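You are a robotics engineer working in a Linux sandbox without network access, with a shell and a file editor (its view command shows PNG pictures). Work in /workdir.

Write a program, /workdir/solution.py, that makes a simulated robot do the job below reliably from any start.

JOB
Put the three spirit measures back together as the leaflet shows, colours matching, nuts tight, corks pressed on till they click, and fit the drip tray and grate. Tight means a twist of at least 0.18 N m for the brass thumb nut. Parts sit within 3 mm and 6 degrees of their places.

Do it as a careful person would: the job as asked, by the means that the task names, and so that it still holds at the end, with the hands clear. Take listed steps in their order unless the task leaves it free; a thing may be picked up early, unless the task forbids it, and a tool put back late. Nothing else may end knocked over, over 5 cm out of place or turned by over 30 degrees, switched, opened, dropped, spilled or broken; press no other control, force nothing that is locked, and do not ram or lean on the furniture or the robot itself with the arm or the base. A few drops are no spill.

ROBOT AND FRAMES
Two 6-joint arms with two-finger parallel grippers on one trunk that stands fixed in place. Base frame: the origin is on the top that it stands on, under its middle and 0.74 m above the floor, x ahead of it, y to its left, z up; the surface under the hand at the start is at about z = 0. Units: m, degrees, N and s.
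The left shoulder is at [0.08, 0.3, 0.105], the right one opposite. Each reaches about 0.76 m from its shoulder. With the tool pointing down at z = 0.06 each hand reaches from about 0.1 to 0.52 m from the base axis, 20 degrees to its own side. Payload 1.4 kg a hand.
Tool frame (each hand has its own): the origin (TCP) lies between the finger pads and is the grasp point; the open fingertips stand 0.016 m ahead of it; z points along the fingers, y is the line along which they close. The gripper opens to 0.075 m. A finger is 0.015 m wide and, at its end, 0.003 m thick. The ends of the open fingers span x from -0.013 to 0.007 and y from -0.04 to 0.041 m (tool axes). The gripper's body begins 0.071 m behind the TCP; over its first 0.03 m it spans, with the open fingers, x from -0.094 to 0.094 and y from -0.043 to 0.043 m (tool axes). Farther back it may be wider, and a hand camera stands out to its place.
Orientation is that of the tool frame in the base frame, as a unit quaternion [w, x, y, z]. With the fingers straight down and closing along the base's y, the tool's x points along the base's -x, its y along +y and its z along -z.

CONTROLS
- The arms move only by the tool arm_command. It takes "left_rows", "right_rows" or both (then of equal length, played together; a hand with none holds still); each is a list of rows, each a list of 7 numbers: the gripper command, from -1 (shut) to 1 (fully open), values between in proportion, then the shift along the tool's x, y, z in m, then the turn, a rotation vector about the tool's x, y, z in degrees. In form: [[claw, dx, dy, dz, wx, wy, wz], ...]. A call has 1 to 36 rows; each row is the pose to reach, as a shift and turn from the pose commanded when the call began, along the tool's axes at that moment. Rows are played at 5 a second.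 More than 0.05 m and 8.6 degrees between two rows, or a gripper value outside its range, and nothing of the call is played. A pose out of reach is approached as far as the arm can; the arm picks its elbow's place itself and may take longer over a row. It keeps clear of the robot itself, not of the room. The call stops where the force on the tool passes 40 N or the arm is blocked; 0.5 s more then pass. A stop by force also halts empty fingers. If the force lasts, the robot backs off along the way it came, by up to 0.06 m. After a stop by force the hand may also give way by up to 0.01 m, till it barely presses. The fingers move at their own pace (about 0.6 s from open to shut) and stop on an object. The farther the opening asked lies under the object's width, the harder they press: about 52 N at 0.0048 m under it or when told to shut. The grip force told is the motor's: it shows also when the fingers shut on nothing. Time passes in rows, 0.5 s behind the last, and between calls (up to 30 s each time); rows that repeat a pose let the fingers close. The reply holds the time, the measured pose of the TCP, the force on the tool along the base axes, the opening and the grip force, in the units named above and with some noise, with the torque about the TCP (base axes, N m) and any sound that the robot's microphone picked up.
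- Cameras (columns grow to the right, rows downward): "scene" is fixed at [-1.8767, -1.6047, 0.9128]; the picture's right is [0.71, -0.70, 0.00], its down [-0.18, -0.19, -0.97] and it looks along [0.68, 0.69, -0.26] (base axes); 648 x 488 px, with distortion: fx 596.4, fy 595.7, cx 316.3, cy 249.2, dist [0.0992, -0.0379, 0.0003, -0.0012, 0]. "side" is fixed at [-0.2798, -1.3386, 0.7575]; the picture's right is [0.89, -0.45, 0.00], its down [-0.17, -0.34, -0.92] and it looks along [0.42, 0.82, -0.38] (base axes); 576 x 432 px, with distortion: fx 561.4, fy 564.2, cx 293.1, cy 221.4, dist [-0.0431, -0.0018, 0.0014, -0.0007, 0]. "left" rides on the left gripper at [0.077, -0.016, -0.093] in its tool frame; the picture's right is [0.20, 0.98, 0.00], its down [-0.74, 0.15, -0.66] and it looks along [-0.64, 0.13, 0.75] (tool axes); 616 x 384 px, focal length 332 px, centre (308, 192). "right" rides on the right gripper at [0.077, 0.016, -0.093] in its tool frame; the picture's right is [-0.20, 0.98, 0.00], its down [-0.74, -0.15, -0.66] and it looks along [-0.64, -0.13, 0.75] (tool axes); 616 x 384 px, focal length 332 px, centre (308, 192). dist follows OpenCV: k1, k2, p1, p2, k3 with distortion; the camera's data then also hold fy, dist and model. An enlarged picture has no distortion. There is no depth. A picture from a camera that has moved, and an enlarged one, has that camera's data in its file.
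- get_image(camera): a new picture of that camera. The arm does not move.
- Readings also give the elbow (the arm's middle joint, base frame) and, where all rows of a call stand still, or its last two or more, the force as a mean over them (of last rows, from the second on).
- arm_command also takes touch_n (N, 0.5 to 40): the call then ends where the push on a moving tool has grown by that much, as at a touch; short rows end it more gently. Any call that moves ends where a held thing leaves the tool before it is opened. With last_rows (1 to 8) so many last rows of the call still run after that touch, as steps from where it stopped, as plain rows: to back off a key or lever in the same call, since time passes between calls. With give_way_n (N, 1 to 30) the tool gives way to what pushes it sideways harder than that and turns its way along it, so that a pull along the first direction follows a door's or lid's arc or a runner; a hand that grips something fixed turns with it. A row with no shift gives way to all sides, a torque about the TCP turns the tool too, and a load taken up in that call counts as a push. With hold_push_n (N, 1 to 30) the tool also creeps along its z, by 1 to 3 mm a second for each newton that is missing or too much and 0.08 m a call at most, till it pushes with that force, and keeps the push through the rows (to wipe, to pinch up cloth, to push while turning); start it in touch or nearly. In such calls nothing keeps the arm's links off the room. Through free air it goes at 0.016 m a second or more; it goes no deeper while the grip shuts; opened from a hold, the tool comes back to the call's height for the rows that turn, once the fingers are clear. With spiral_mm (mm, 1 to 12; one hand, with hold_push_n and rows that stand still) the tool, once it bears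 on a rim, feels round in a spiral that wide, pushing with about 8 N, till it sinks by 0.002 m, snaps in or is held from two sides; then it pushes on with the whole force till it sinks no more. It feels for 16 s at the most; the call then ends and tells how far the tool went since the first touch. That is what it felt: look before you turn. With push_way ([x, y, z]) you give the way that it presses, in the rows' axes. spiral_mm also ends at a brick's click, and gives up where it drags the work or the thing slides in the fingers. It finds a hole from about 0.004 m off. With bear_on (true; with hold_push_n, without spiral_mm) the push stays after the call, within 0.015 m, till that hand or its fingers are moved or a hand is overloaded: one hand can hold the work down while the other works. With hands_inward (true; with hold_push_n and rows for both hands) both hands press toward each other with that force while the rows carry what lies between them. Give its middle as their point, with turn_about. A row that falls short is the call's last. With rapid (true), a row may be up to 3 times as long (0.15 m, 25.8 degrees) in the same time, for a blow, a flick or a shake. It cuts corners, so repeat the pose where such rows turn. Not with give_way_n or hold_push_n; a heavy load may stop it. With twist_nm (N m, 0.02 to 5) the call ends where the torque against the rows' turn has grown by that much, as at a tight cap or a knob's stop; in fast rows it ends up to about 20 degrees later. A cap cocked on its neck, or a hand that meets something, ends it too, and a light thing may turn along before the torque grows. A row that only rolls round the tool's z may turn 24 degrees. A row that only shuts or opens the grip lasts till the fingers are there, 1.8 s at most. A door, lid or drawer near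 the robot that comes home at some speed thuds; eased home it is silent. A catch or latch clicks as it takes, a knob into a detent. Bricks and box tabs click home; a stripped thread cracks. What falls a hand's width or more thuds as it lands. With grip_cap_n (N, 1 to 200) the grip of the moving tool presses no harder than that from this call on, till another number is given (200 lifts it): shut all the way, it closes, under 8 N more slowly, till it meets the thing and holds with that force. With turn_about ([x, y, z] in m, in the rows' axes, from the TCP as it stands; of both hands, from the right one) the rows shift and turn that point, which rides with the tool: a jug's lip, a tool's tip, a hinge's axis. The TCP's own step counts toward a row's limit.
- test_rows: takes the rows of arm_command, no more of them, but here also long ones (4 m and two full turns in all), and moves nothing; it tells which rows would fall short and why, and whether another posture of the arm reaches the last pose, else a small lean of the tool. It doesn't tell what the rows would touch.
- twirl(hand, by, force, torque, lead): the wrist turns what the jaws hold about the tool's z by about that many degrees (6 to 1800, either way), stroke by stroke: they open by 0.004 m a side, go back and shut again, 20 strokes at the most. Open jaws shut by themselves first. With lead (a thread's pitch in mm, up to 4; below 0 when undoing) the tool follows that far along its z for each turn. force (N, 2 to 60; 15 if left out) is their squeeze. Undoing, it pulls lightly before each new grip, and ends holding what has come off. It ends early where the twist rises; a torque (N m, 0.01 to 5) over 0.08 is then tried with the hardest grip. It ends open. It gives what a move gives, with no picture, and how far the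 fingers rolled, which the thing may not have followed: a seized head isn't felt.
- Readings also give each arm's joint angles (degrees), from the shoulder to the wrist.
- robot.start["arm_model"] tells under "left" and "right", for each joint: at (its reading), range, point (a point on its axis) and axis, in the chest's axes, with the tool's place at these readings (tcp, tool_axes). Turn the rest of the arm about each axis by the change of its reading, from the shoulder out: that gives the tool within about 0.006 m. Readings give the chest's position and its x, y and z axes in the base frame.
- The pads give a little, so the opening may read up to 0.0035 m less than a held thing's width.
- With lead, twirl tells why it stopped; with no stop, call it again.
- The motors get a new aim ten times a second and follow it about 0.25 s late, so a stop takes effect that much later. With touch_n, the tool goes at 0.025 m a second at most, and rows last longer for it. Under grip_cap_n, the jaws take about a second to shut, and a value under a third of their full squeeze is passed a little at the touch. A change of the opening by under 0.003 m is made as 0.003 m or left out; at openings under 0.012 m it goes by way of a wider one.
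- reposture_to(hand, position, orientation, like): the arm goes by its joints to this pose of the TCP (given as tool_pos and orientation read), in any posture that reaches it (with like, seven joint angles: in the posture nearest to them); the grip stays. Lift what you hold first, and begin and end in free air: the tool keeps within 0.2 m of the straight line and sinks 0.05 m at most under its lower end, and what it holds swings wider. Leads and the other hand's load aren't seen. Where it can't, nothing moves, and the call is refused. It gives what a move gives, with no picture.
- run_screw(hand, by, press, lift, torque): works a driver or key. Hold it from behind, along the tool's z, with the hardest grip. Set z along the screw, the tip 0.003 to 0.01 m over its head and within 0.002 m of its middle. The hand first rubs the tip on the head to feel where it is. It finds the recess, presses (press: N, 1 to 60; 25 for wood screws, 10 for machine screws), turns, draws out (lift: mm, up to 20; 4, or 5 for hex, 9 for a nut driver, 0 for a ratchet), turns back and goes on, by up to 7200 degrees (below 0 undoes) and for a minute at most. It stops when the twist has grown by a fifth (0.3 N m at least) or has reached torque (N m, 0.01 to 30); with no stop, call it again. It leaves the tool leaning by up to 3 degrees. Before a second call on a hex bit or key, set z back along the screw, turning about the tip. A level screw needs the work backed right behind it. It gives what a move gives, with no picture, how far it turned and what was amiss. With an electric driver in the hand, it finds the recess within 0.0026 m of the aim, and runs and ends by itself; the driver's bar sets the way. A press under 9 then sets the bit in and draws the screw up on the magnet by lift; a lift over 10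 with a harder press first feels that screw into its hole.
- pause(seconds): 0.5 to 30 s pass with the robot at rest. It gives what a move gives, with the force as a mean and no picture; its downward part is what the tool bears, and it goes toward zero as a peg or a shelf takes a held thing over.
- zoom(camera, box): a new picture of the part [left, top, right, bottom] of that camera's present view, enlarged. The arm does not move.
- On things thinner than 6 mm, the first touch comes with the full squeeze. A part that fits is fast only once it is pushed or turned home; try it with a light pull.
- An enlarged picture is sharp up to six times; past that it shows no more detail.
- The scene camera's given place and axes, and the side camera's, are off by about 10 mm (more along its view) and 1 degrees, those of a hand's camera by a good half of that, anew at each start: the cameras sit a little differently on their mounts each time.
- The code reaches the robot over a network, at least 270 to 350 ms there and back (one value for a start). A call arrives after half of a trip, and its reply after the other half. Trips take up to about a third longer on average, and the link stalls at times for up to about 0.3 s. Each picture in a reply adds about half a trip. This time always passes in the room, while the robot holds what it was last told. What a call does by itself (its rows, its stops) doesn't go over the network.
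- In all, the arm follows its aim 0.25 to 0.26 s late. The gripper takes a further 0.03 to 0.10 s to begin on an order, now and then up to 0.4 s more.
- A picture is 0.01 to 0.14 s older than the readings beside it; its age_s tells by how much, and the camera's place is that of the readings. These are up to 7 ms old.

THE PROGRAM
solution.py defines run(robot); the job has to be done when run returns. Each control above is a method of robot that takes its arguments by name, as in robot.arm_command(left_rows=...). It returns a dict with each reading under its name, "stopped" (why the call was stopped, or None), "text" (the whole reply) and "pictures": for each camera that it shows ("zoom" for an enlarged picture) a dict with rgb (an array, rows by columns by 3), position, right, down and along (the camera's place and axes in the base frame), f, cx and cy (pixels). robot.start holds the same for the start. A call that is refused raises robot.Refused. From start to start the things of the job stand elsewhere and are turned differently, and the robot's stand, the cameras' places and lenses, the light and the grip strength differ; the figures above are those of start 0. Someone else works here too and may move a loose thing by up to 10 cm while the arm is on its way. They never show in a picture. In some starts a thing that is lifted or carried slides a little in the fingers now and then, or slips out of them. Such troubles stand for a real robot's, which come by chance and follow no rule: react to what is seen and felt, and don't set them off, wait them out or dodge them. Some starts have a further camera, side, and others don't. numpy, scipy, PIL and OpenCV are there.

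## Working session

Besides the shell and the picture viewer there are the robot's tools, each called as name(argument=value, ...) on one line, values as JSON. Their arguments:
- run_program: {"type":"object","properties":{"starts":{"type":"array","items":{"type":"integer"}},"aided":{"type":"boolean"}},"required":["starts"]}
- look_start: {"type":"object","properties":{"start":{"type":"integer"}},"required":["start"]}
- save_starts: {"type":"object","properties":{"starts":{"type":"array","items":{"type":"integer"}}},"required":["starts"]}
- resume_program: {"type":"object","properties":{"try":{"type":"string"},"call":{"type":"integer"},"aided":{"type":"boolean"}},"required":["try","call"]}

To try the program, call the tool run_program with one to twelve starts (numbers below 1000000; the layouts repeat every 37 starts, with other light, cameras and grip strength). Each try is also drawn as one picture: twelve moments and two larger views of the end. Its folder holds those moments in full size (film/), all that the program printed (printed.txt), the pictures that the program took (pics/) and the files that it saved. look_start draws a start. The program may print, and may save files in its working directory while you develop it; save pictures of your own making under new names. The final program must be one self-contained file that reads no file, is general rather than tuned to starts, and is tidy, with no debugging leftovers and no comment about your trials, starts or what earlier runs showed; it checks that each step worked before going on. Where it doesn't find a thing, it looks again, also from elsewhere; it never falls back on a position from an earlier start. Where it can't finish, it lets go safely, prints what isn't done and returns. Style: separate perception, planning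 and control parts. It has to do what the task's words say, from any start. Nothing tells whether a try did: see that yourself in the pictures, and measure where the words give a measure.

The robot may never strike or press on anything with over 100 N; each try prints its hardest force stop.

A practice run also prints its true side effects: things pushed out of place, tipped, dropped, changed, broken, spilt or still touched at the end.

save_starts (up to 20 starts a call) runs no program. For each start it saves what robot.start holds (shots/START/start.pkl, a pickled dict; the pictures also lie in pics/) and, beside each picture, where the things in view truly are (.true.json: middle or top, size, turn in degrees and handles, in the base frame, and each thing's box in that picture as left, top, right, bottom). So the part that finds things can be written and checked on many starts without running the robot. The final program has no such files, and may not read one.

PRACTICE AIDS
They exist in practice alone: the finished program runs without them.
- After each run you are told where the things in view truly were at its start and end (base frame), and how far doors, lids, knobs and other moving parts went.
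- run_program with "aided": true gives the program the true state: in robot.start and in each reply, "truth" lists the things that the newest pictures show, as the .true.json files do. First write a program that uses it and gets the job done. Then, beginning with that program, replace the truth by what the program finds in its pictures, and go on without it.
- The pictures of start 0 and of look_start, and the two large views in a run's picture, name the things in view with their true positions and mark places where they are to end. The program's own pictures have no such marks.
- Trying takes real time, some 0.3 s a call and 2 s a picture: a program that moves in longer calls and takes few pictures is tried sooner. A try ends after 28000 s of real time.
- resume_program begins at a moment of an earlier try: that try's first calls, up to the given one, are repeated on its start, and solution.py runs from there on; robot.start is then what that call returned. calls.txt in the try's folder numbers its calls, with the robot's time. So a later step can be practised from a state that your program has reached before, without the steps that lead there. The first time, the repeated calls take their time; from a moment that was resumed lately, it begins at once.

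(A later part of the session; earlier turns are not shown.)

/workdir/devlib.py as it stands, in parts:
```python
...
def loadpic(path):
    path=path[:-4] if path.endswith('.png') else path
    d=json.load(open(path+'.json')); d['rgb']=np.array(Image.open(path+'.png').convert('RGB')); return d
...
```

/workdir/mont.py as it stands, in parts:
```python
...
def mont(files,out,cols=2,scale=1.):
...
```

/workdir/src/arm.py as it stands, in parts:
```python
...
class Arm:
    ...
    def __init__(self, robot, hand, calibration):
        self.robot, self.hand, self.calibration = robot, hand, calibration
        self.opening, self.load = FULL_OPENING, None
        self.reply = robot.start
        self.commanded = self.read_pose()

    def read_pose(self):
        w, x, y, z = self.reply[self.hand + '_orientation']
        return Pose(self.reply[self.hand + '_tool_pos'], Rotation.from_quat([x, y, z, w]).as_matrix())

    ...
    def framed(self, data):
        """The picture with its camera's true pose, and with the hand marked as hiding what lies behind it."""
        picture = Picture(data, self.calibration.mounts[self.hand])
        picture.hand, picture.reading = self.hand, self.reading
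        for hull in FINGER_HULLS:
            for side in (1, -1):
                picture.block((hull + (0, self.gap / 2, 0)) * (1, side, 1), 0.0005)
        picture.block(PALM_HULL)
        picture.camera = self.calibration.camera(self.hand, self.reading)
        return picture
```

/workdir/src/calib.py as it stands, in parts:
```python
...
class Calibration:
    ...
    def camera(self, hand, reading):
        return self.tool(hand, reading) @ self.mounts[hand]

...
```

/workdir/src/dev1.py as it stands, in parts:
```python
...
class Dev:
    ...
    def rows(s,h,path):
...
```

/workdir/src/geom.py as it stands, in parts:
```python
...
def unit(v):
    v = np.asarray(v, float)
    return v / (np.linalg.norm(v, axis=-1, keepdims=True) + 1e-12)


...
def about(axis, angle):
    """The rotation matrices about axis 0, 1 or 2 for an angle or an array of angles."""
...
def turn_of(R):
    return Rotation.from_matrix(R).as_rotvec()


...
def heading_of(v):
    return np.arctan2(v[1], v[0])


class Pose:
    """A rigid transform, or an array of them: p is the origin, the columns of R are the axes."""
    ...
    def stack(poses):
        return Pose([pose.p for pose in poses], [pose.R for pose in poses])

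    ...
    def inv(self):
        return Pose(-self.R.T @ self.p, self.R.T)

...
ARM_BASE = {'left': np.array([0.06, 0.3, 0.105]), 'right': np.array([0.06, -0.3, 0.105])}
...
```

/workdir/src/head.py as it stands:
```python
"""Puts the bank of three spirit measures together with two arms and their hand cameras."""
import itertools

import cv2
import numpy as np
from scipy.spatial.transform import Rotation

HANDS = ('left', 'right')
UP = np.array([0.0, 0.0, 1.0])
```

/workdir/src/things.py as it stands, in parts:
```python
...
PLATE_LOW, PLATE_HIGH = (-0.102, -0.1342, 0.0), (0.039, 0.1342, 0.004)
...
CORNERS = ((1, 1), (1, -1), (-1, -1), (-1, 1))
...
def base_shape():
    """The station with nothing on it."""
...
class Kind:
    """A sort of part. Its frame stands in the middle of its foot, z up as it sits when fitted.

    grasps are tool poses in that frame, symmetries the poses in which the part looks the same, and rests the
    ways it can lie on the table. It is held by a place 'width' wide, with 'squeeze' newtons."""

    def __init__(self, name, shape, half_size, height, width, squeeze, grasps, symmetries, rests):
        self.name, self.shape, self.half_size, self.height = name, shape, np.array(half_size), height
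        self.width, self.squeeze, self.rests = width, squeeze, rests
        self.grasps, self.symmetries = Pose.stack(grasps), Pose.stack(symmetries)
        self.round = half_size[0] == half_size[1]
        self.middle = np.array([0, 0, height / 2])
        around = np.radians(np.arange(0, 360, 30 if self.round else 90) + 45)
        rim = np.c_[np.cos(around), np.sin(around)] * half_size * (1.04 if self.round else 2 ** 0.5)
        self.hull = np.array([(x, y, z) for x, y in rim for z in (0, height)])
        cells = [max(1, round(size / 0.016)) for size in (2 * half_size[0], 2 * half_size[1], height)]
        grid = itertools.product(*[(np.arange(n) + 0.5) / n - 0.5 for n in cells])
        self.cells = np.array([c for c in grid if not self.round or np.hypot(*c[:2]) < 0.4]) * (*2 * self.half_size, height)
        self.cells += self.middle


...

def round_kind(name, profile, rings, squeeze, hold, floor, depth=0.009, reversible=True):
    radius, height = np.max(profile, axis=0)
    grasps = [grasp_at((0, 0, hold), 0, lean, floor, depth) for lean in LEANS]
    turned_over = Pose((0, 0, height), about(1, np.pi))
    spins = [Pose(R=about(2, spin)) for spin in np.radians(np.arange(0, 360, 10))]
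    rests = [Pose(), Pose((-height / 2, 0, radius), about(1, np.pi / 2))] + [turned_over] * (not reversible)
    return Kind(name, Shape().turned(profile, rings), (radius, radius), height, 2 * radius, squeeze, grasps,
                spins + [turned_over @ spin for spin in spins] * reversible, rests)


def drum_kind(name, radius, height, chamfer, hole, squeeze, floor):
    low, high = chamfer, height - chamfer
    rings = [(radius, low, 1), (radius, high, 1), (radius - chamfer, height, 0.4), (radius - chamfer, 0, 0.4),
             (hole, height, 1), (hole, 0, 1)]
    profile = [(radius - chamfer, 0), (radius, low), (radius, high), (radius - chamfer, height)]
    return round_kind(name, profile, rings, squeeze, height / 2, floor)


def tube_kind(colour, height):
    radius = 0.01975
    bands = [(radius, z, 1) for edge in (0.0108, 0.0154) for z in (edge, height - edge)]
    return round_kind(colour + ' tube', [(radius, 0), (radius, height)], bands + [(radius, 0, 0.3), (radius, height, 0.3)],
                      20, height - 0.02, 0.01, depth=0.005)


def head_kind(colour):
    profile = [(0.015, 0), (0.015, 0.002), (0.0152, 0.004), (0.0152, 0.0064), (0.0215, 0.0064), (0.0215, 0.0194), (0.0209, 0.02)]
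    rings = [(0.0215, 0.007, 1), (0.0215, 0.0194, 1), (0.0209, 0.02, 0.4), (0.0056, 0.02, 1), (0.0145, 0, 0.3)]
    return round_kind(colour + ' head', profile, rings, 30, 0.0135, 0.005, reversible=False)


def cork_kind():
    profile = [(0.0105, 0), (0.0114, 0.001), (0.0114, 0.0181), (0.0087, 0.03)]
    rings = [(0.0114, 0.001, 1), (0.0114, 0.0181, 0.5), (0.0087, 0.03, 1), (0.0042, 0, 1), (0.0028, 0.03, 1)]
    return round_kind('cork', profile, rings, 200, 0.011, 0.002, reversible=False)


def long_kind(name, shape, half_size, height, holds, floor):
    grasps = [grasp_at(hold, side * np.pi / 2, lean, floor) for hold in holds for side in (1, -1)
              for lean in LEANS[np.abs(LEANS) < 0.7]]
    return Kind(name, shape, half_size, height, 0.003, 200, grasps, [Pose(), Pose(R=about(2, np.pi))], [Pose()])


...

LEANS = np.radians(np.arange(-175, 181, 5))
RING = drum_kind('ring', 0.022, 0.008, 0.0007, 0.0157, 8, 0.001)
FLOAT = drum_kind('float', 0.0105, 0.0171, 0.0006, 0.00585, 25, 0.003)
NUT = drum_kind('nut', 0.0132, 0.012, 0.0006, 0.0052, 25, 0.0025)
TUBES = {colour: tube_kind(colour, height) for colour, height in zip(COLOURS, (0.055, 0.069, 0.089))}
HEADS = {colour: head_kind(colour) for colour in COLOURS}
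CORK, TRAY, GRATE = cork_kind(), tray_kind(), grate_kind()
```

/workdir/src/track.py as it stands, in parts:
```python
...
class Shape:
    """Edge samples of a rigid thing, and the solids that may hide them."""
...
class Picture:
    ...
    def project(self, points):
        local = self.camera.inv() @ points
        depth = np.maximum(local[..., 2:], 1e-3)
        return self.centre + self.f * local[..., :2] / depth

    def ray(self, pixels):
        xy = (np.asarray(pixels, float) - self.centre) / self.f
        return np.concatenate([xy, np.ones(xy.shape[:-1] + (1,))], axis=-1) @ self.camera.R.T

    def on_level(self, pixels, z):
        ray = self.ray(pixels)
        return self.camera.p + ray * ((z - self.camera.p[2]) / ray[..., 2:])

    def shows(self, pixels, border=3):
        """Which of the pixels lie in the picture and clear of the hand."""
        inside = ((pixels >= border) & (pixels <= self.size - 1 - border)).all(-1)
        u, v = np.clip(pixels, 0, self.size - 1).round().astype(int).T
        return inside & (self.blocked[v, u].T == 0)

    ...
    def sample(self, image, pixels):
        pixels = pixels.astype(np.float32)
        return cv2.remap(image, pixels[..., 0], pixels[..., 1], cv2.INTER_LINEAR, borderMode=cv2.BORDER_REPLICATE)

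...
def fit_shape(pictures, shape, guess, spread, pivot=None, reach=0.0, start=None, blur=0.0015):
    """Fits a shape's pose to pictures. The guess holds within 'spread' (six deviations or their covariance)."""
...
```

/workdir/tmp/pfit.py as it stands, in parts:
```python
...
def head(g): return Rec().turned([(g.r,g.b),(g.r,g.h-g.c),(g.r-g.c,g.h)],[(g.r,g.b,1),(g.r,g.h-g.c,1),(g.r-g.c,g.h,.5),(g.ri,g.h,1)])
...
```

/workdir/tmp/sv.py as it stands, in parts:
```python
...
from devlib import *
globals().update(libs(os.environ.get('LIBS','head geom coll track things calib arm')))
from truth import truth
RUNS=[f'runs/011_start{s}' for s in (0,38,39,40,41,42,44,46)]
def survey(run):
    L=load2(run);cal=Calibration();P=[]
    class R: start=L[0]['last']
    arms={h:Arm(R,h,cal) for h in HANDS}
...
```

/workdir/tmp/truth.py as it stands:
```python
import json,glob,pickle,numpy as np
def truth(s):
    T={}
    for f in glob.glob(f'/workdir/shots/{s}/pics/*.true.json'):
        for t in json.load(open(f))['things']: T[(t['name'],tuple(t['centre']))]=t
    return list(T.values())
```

View /workdir/tmp/m.png

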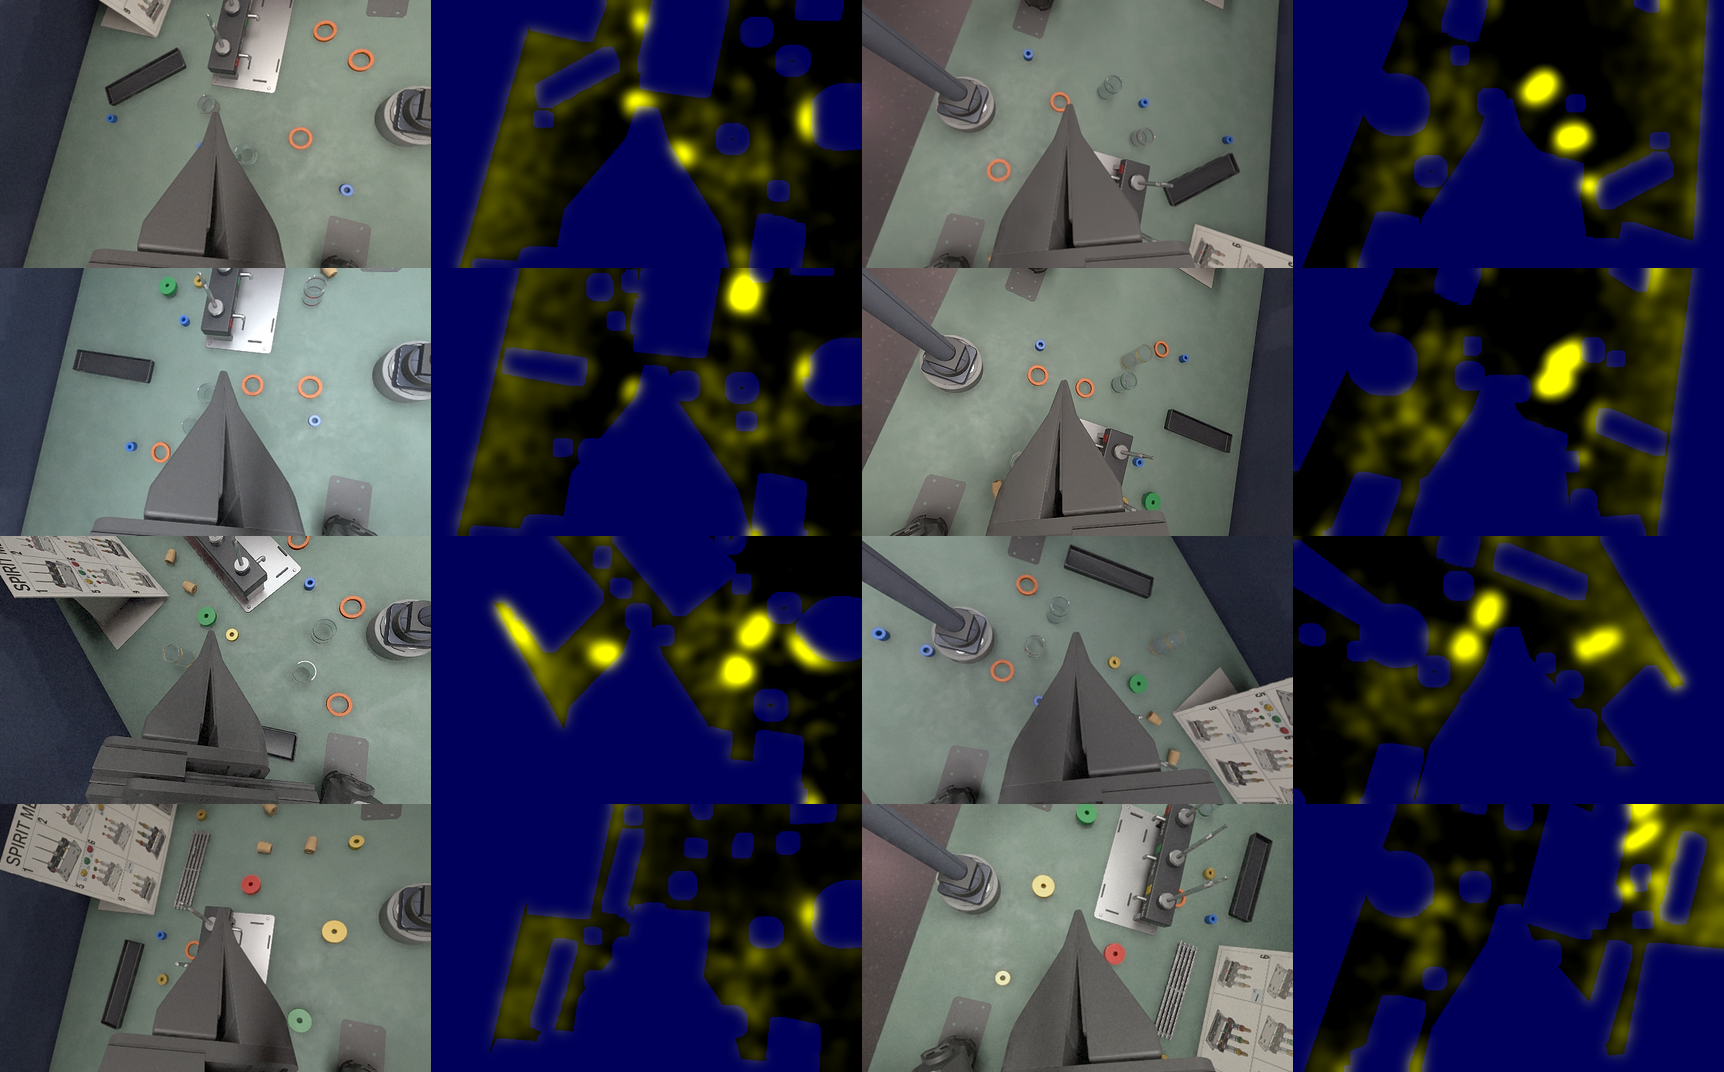

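```bash
cd /workdir && python3 - <<'E'
s=open('src/head.py').read()
s=s.replace("from scipy.spatial","from scipy import ndimage\nfrom scipy.spatial")
open('src/head.py','w').write(s)

s=open('src/things.py').read()
s=s.replace('''    ways it can lie on the table. It is held by a place 'width' wide, with 'squeeze' newtons."""

    def __init__(self, name, shape, half_size, height, width, squeeze, grasps, symmetries, rests):
        self.name, self.shape, self.half_size, self.height = name, shape, np.array(half_size), height
        self.width, self.squeeze, self.rests = width, squeeze, rests
''','''    ways it can lie on the table. It is held by a place 'width' wide, with 'squeeze' newtons."""

    def __init__(self, name, colour, shape, half_size, height, width, squeeze, grasps, symmetries, rests):
        self.name, self.colour, self.shape, self.half_size, self.height = name, colour, shape, np.array(half_size), height
        self.width, self.squeeze, self.rests = width, squeeze, rests
''')
s=s.replace("def round_kind(name, profile,","def round_kind(name, colour, profile,")
s=s.replace("return Kind(name, Shape().turned","return Kind(name, colour, Shape().turned")
s=s.replace("def drum_kind(name, radius","def drum_kind(name, colour, radius")
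s=s.replace("round_kind(name, profile, rings, squeeze, height / 2","round_kind(name, colour, profile, rings, squeeze, height / 2")
s=s.replace("""    radius = 0.01975
    bands = [(radius, z, 1) for edge in (0.0108, 0.0154) for z in (edge, height - edge)]
    return round_kind(colour + ' tube', [(radius, 0), (radius, height)], bands + [(radius, 0, 0.3), (radius, height, 0.3)],
                      20, height - 0.02, 0.01, depth=0.005)""","""    radius = 0.01975
    rings = [(radius, z, weight) for edge, weight in ((0, 0.3), (BAND[0], 1), (BAND[1], 1)) for z in (edge, height - edge)]
    return round_kind(colour + ' tube', colour, [(radius, 0), (radius, height)], rings, 20, height - 0.02, 0.01, depth=0.005)""")
s=s.replace("colour + ' head', profile","colour + ' head', colour, profile").replace("round_kind('cork', profile","round_kind('cork', 'tan', profile")
s=s.replace("return Kind(name, shape, half_size","return Kind(name, None, shape, half_size")
s=s.replace("drum_kind('ring', ","drum_kind('ring', 'orange', ").replace("drum_kind('float', ","drum_kind('float', 'blue', ").replace("drum_kind('nut', ","drum_kind('nut', 'yellow', ")
s=s.replace("LEANS = np","BAND = (0.0108, 0.0154)         # of a tube, from either end\nLEANS = np")
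open('src/things.py','w').write(s)

s=open('src/arm.py').read()
s=s.replace("        self.commanded = self.read_pose()\n\n    def read_pose","        self.commanded = self.read_pose()\n        self.table_tint = table_tint(robot.start['pictures'][hand]['rgb'])\n\n    def read_pose")
s=s.replace("        picture.hand, picture.reading = self.hand, self.reading\n","        picture.hand, picture.reading, picture.tint = self.hand, self.reading, tint_of(picture.rgb) - self.table_tint\n")
open('src/arm.py','w').write(s)
s=open('devlib.py').read()
s=s.replace("head geom coll track things calib arm","head geom coll track things calib find arm")
open('devlib.py','w').write(s)
s=open('tmp/sv.py').read()
s=s.replace("head geom coll track things calib arm","head geom coll track things calib find arm")
s=s.replace("class R: start=L[0]['last']","class R: start=dict(L[0]['last'],pictures={h:loadpic(run+f'/pics/000_{h}.png') for h in HANDS})")
open('tmp/sv.py','w').write(s)
E
cat > src/find.py <<'E'


# ---------------------------------------------------------------- perception: finding things on the table
# A tint is log(red / green) and log(blue / green); pictures carry it as the difference from the table's.

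GREY = np.array([0.17, 0.11])
HUES = {'red': (-19, 15), 'orange': (-49, -19), 'tan': (-67, -49), 'yellow': (-105, -67),
        'green': (-165, -125), 'blue': (105, 155)}
BAND_TINTS = {'red': unit([1.1, 0.0]), 'green': unit([-0.56, -0.42]), 'yellow': unit([0.37, -0.97])}
OPAQUE = [RING, FLOAT, NUT, CORK, *HEADS.values()]
RESTING = np.array([0.01, 0.01, 0.004, 0.015, 0.015, 0.25])      # how far a part may lie from where it was spotted


def tint_of(rgb):
    tone = np.log(cv2.GaussianBlur(np.asarray(rgb, np.float32), (0, 0), 1.0) + 5)
    return tone[..., 0:3:2] - tone[..., 1:2]


def table_tint(rgb):
    """The commonest greenish tint of a picture."""
    tints, middle = tint_of(rgb).reshape(-1, 2), np.array([-0.14, -0.12], np.float32)
    for radius in (0.12, 0.09, 0.06):
        middle = np.median(tints[np.linalg.norm(tints - middle, axis=1) < radius], axis=0)
    return middle


def bare_mask(picture):
    return (np.linalg.norm(picture.tint, axis=2) < 0.085) & (picture.blocked == 0)


def colour_mask(picture, colour):
    red, blue = np.moveaxis(picture.tint - GREY, 2, 0)
    hue, (low, high) = np.degrees(np.arctan2(blue, red)), HUES[colour]
    return (hue > low) & (hue <= high) & (np.hypot(red, blue) > (0.33 if colour == 'green' else 0.2))


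def disc(radius):
    return cv2.getStructuringElement(cv2.MORPH_ELLIPSE, (2 * radius + 1, 2 * radius + 1))


class Part:
    """A part as it was seen; the larger 'trust', the better the sighting."""

    def __init__(self, kind, pose, trust=1.0):
        self.kind, self.pose, self.trust = kind, pose, trust

    @property
    def middle(self):
        return self.pose @ self.kind.middle

    @property
    def upright(self):
        return abs(self.pose.R[2, 2]) > 0.7


def resting(rest, point, yaw=0.0):
    return Pose((point[0], point[1], 0), about(2, yaw)) @ rest


def resting_at(picture, pixel, kind, rest, yaw=0.0):
    """The pose of a part on the table whose middle shows at that pixel."""
    return resting(rest, picture.on_level(pixel, (rest @ kind.middle)[2]), yaw)


def ways_to_rest(kind, step=np.pi / 6):
    """Each rest with the yaws that look different."""
    lying = [(rest, np.arange(0, 2 * np.pi, step) if abs(rest.R[2, 2]) < 0.5 else [0.0]) for rest in kind.rests]
    return [(rest, yaw) for rest, yaws in lying for yaw in yaws]


def colour_share(picture, kind, pose):
    """How much of what should show the kind's colour does so."""
    eye = pose.inv() @ picture.camera.p
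    if kind in TUBES.values():
        around = heading_of(eye) + np.linspace(-1.1, 1.1, 15)
        points = [(*kind.half_size * (np.cos(a), np.sin(a)), z) for a in around
                  for z in (np.mean(BAND), kind.height - np.mean(BAND))]
        pixels = picture.project(pose @ points)
        tints = picture.sample(picture.tint, pixels[None])[0][picture.shows(pixels)]
        along = tints @ BAND_TINTS[kind.colour]
        return np.mean(((2 * along - np.linalg.norm(tints, axis=1)) / 0.15).clip(0, 1)) if len(tints) else 0.0
    pixels = picture.project(pose @ (kind.middle + (kind.hull - kind.middle) * (0.8, 0.8, 0.5)))
    u, v = pixels[picture.shows(pixels)].round().astype(int).T
    return colour_mask(picture, kind.colour)[v, u].mean() if len(u) else 0.0


def likeness(picture, kind, fit):
    """From 0 to 1: how well the fitted part agrees with the picture in edges and in colour."""
    if fit.count < 12:
        return 0.0
    return fit.support * (0.4 + 0.6 * min(1, colour_share(picture, kind, fit.pose) / 0.6) if kind.colour else 1)


def fit_part(picture, kind, pose, reach, spread=RESTING):
    fit = fit_shape([picture], kind.shape, pose, spread, pose @ kind.middle, reach, blur=0.0012)
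    return Part(kind, fit.pose, likeness(picture, kind, fit))


def opaque_parts(picture):
    """The coloured parts that lie free in the picture, told apart by hue and outline."""
    bare, found = bare_mask(picture), []
    for colour in HUES:
        mask = cv2.morphologyEx(colour_mask(picture, colour).astype(np.uint8), cv2.MORPH_OPEN, disc(1))
        for contour in cv2.findContours(mask, cv2.RETR_EXTERNAL, cv2.CHAIN_APPROX_NONE)[0]:
            outline = cv2.convexHull(contour)[:, 0].astype(np.float32)
            moments = cv2.moments(outline)
            if moments['m00'] < 40:
                continue
            pixel = np.array([moments['m10'], moments['m01']]) / moments['m00']
            outward = unit(contour[:, 0] - pixel)
            around = contour[:, 0] + 5 * outward
            if picture.ray(pixel)[2] > -0.3 or picture.shows(around).mean() < 0.8:
                continue
            if picture.sample(bare.astype(np.uint8), around[None]).mean() < 0.4:
                continue
            options = []
            for kind in (kind for kind in OPAQUE if kind.colour == colour):
                for rest, yaw in ways_to_rest(kind):
                    pose = resting_at(picture, pixel, kind, rest, yaw)
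                    model = cv2.convexHull(picture.project(pose @ kind.hull).astype(np.float32))
                    shared = cv2.intersectConvexConvex(outline, model)[0]
                    overlap = shared / (moments['m00'] + cv2.contourArea(model) - shared)
                    usual = rest is kind.rests[kind is CORK]
                    options.append(Part(kind, pose, overlap - 0.08 * (not usual)))
            found.append(max(options, key=lambda part: part.trust))
    return [part for part in found if part.trust > 0.62]


def tube_parts(picture):
    """The tubes in the picture: fine lines on the table that fit a tube's outline and bands."""
    detail = np.linalg.norm(cv2.GaussianBlur(picture.tone, (0, 0), 0.6) - cv2.GaussianBlur(picture.tone, (0, 0), 2.5), axis=2)
    solid = ((np.linalg.norm(picture.tint, axis=2) > 0.1) | (picture.blocked > 0)).astype(np.uint8)
    free = cv2.dilate(cv2.morphologyEx(solid, cv2.MORPH_OPEN, disc(4)), disc(5)) == 0
    if not free.any():
        return []
    size = 0.012 * picture.f / picture.camera.p[2]
    lines = cv2.GaussianBlur(np.minimum(detail - np.median(detail[free]), 0.04) * free, (0, 0), size)
    v, u = np.nonzero((lines == cv2.dilate(lines, disc(int(size)))) & (lines > 0.004))
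    found = []
    for pixel in np.c_[u, v][np.argsort(-lines[v, u])][:8]:
        if picture.ray(pixel)[2] < -0.4:
            options = [fit_part(picture, kind, resting_at(picture, pixel, kind, Pose()), 0.025) for kind in TUBES.values()]
            found.append(max(options, key=lambda part: part.trust))
    return [part for part in found if part.trust > 0.2]


class Ground:
    """The table from above, put together from pictures: where it was seen bare, and where only covered."""

    def __init__(self, pictures, frame, low, high, step):
        self.frame, self.low, self.step = frame, np.array(low), step
        x, y = np.meshgrid(np.arange(low[0], high[0], step), np.arange(low[1], high[1], step), indexing='ij')
        self.points = frame @ np.stack([x, y, 0 * x], axis=-1)
        self.bare, self.grey, self.seen = np.zeros((3,) + x.shape, bool)
        for picture in pictures:
            pixels = picture.project(self.points)
            shown, tint = picture.shows(pixels), picture.sample(picture.tint, pixels)
            self.seen |= shown
            self.bare |= shown & (np.linalg.norm(tint, axis=2) < 0.085)
            self.grey |= shown & (np.linalg.norm(tint - GREY, axis=2) < 0.14)
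        self.grey &= ~self.bare

    def near(self, point, radius):
        return np.linalg.norm(self.points[..., :2] - point[:2], axis=2) < radius

    def slabs(self, half_size, count):
        """The likeliest poses of a grey rectangle that has bare table round it, the best first."""
        margin = int((np.hypot(*half_size) + 0.03) / self.step)
        x, y = np.mgrid[-margin:margin + 1, -margin:margin + 1] * self.step
        grey, bare = self.grey.astype(np.float32), self.bare.astype(np.float32)
        yaws, scores = np.radians(np.arange(0, 180, 4)), []
        for yaw in yaws:
            out = np.maximum(np.abs(x * np.cos(yaw) + y * np.sin(yaw)) - half_size[0],
                             np.abs(y * np.cos(yaw) - x * np.sin(yaw)) - half_size[1])
            inside, rim = ((mask / mask.sum()).astype(np.float32) for mask in (out < -0.006, (out > 0.004) & (out < 0.022)))
            scores.append(np.minimum(cv2.filter2D(grey - bare, -1, inside), cv2.filter2D(bare - grey, -1, rim) + 0.15))
        best, poses = np.max(scores, axis=0), []
        for base in ARM_BASE.values():
            best[self.near(base, 0.09)] = -1
        while len(poses) < count and best.max() > 0.3:
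            cell = np.unravel_index(best.argmax(), best.shape)
            poses.append((best[cell], Pose(self.points[cell], about(2, yaws[np.argmax([s[cell] for s in scores])]))))
            best[self.near(self.points[cell], 0.1)] = -1
        return poses


def clearest(pictures, points, count):
    """The pictures that show the points best."""
    def merit(picture):
        return picture.shows(picture.project(points)).mean() - 0.5 * np.linalg.norm(picture.camera.p - points.mean(0))
    return sorted(pictures, key=merit, reverse=True)[:count]


def ground_of(pictures):
    return Ground(pictures, Pose(), (-0.3, -0.85), (0.85, 0.85), 0.005)


def find_station(pictures):
    """The station's pose as one hand's pictures show it, and how well it fits them."""
    middle, half = np.add(PLATE_LOW, PLATE_HIGH) / 2 * (1, 1, 0), np.subtract(PLATE_HIGH, PLATE_LOW)[:2] / 2
    shape, found = base_shape(), [(0.0, None)]
    for _, slab in ground_of(pictures).slabs(half, 2):
        for half_turn in (0, np.pi):
            pose = slab @ Pose(R=about(2, half_turn)) @ Pose(-middle)
            for picture in clearest(pictures, pose @ shape.rows[::20, :3], 2):
                fit = fit_shape([picture], shape, pose, [0.02, 0.02, 0.01, 0.04, 0.04, 0.07], reach=0.03, blur=0.005)
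                found.append((fit.support * min(1, fit.count / 400), fit.pose))
    return max(found, key=lambda pair: pair[0])


def long_parts(pictures):
    """The tray and the grate, as far as the pictures show them."""
    found = []
    for _, slab in ground_of(pictures).slabs((0.025, 0.108), 4):
        options = [fit_part(picture, kind, slab, 0.02) for kind in (TRAY, GRATE)
                   for picture in clearest(pictures, slab @ (kind.cells * (1.3, 1.1, 1)), 2)]
        found.append(max(options, key=lambda part: part.trust))
    return [part for part in found if part.trust > 0.25]


class Room:
    """What stands on and behind the table besides the job's things, as a field of distances.

    Whatever hides the table is taken to rise steeply from its front edge; behind the table stands the wall."""

    STEP, STEEPNESS, LOW_THING = 0.01, 3.3, 0.03

    def __init__(self, pictures, station, parts):
        ground = Ground(pictures, station, (-0.9, -1.1), (0.7, 1.2), self.STEP)
        clear = ground.bare | ground.near(np.zeros(3), 0.13)
        for base in ARM_BASE.values():
            clear |= ground.near(base, 0.13)
        covers = [part.pose @ part.kind.cells for part in parts]
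        covers.append(station @ np.mgrid[-0.1:0.09:0.02, -0.14:0.15:0.02, 0:1].reshape(3, -1).T)
        for point in np.vstack(covers):
            clear |= ground.near(point, 0.035) & ~ndimage.binary_erosion(~ground.bare, disc(0)) if False else False
        self.ground = ground
E
cat > tmp/a.py <<'E'
from sv import *
import time
for run in RUNS:
    cal,P=survey(run);t0=time.time()
    F={h:find_station([p for p in P if p.hand==h]) for h in HANDS}
    print(run[-7:],[(round(s,2),None if p is None else (p.p.round(3),np.degrees(turn_of(p.R)).round(1))) for s,p in F.values()],'%.1fs'%(time.time()-t0))
E
python3 tmp/a.py
```

```text
_start0 [(np.float64(0.34), (array([ 0.502,  0.66 , -0.006]), array([-0.4,  0.6, 95.8]))), (np.float64(0.69), (array([ 0.354, -0.149,  0.011]), array([ 0.2, -1.6, -0. ])))] 3.5s
start38 [(np.float64(0.42), (array([ 0.316, -0.141,  0.001]), array([ -0.2,  -0.8, -15.7]))), (np.float64(0.74), (array([ 0.34 , -0.158, -0.01 ]), array([-1.4,  1.4, -0. ])))] 3.7s
start39 [(np.float64(0.34), (array([0.492, 0.632, 0.007]), array([-1.5,  0.7, 97.8]))), (np.float64(0.67), (array([ 0.338, -0.138,  0.   ]), array([ 3.1,  2.3, -2.1])))] 3.7s
start40 [(np.float64(0.79), (array([ 0.35 , -0.15 ,  0.008]), array([-0.8,  1.6, 46.1]))), (np.float64(0.76), (array([ 0.344, -0.141, -0.008]), array([-0.9,  0.9, 47.7])))] 3.7s
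start41 [(np.float64(0.35), (array([0.409, 0.823, 0.001]), array([   0.8,    0.6, -179.7]))), (np.float64(0.29), (array([ 0.388,  0.112, -0.005]), array([  0.4,   0.4, -64.1])))] 3.7s
start42 [(np.float64(0.76), (array([ 0.341,  0.143, -0.002]), array([-0.7,  1.5, -0.3]))), (np.float64(0.42), (array([ 0.319,  0.145, -0.005]), array([ 0.3,  1.5, 16.8])))] 3.4s
start44 [(np.float64(0.72), (array([ 0.296,  0.144, -0.009]), array([ 3. , -2.3, -2.3]))), (np.float64(0.49), (array([ 0.312,  0.169, -0.001]), array([-1.4,  0.5, -3.3])))] 3.8s
start46 [(np.float64(0.77), (array([ 0.346,  0.141, -0.001]), array([-1.9,  1.8,  1.5]))), (np.float64(0.26), (array([0.365, 0.102, 0.001]), array([  1.8,  -1. , -42.4])))] 3.6s
```

```bash
cd /workdir && cat > tmp/a.py <<'E'
from sv import *
I=[]
for run in RUNS[1],RUNS[4],RUNS[5],RUNS[7]:
    cal,P=survey(run)
    for h in HANDS:
        g=ground_of([p for p in P if p.hand==h]);im=np.dstack([g.grey*200+g.seen*50,g.bare*100+g.seen*50,g.seen*50]).astype(np.uint8)
        for s,p in g.slabs((.0705,.134),3):
            c=((p@[(.0705*i,.134*j,0) for i,j in CORNERS])[:,:2]-g.low)/g.step;cv2.polylines(im,[c[:,::-1].round().astype(np.int32)],True,(255,255,255),1);print(run[-7:],h,round(float(s),2),p.p.round(2))
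        I.append(Image.fromarray(im[::-1,::-1]))
mont(I,'tmp/m.png',4,1.2)
E
python3 tmp/a.py
```

```text
start38 left 0.7 [ 0.3  -0.14  0.  ]
start38 left 0.56 [0.47 0.57 0.  ]
start38 left 0.51 [ 0.34 -0.24  0.  ]
start38 right 0.99 [ 0.31 -0.16  0.  ]
start38 right 0.41 [ 0.01 -0.85  0.  ]
start38 right 0.4 [ 0.64 -0.18  0.  ]
start41 left 0.74 [0.3  0.15 0.  ]
start41 left 0.52 [0.45 0.82 0.  ]
start41 left 0.45 [-0.08  0.03  0.  ]
start41 right 0.57 [0.38 0.15 0.  ]
start41 right 0.41 [ 0.22 -0.54  0.  ]
start41 right 0.37 [ 0.64 -0.35  0.  ]
start42 left 0.97 [0.31 0.15 0.  ]
start42 left 0.48 [-0.08  0.02  0.  ]
start42 left 0.45 [0.43 0.85 0.  ]
start42 right 0.6 [0.28 0.14 0.  ]
start42 right 0.54 [0.33 0.23 0.  ]
start42 right 0.46 [-0.09  0.06  0.  ]
start46 left 0.93 [0.31 0.15 0.  ]
start46 left 0.47 [ 0.59 -0.03  0.  ]
start46 left 0.47 [-0.09  0.01  0.  ]
start46 right 0.55 [0.34 0.3  0.  ]
start46 right 0.54 [0.35 0.14 0.  ]
start46 right 0.45 [-0.09  0.09  0.  ]
```

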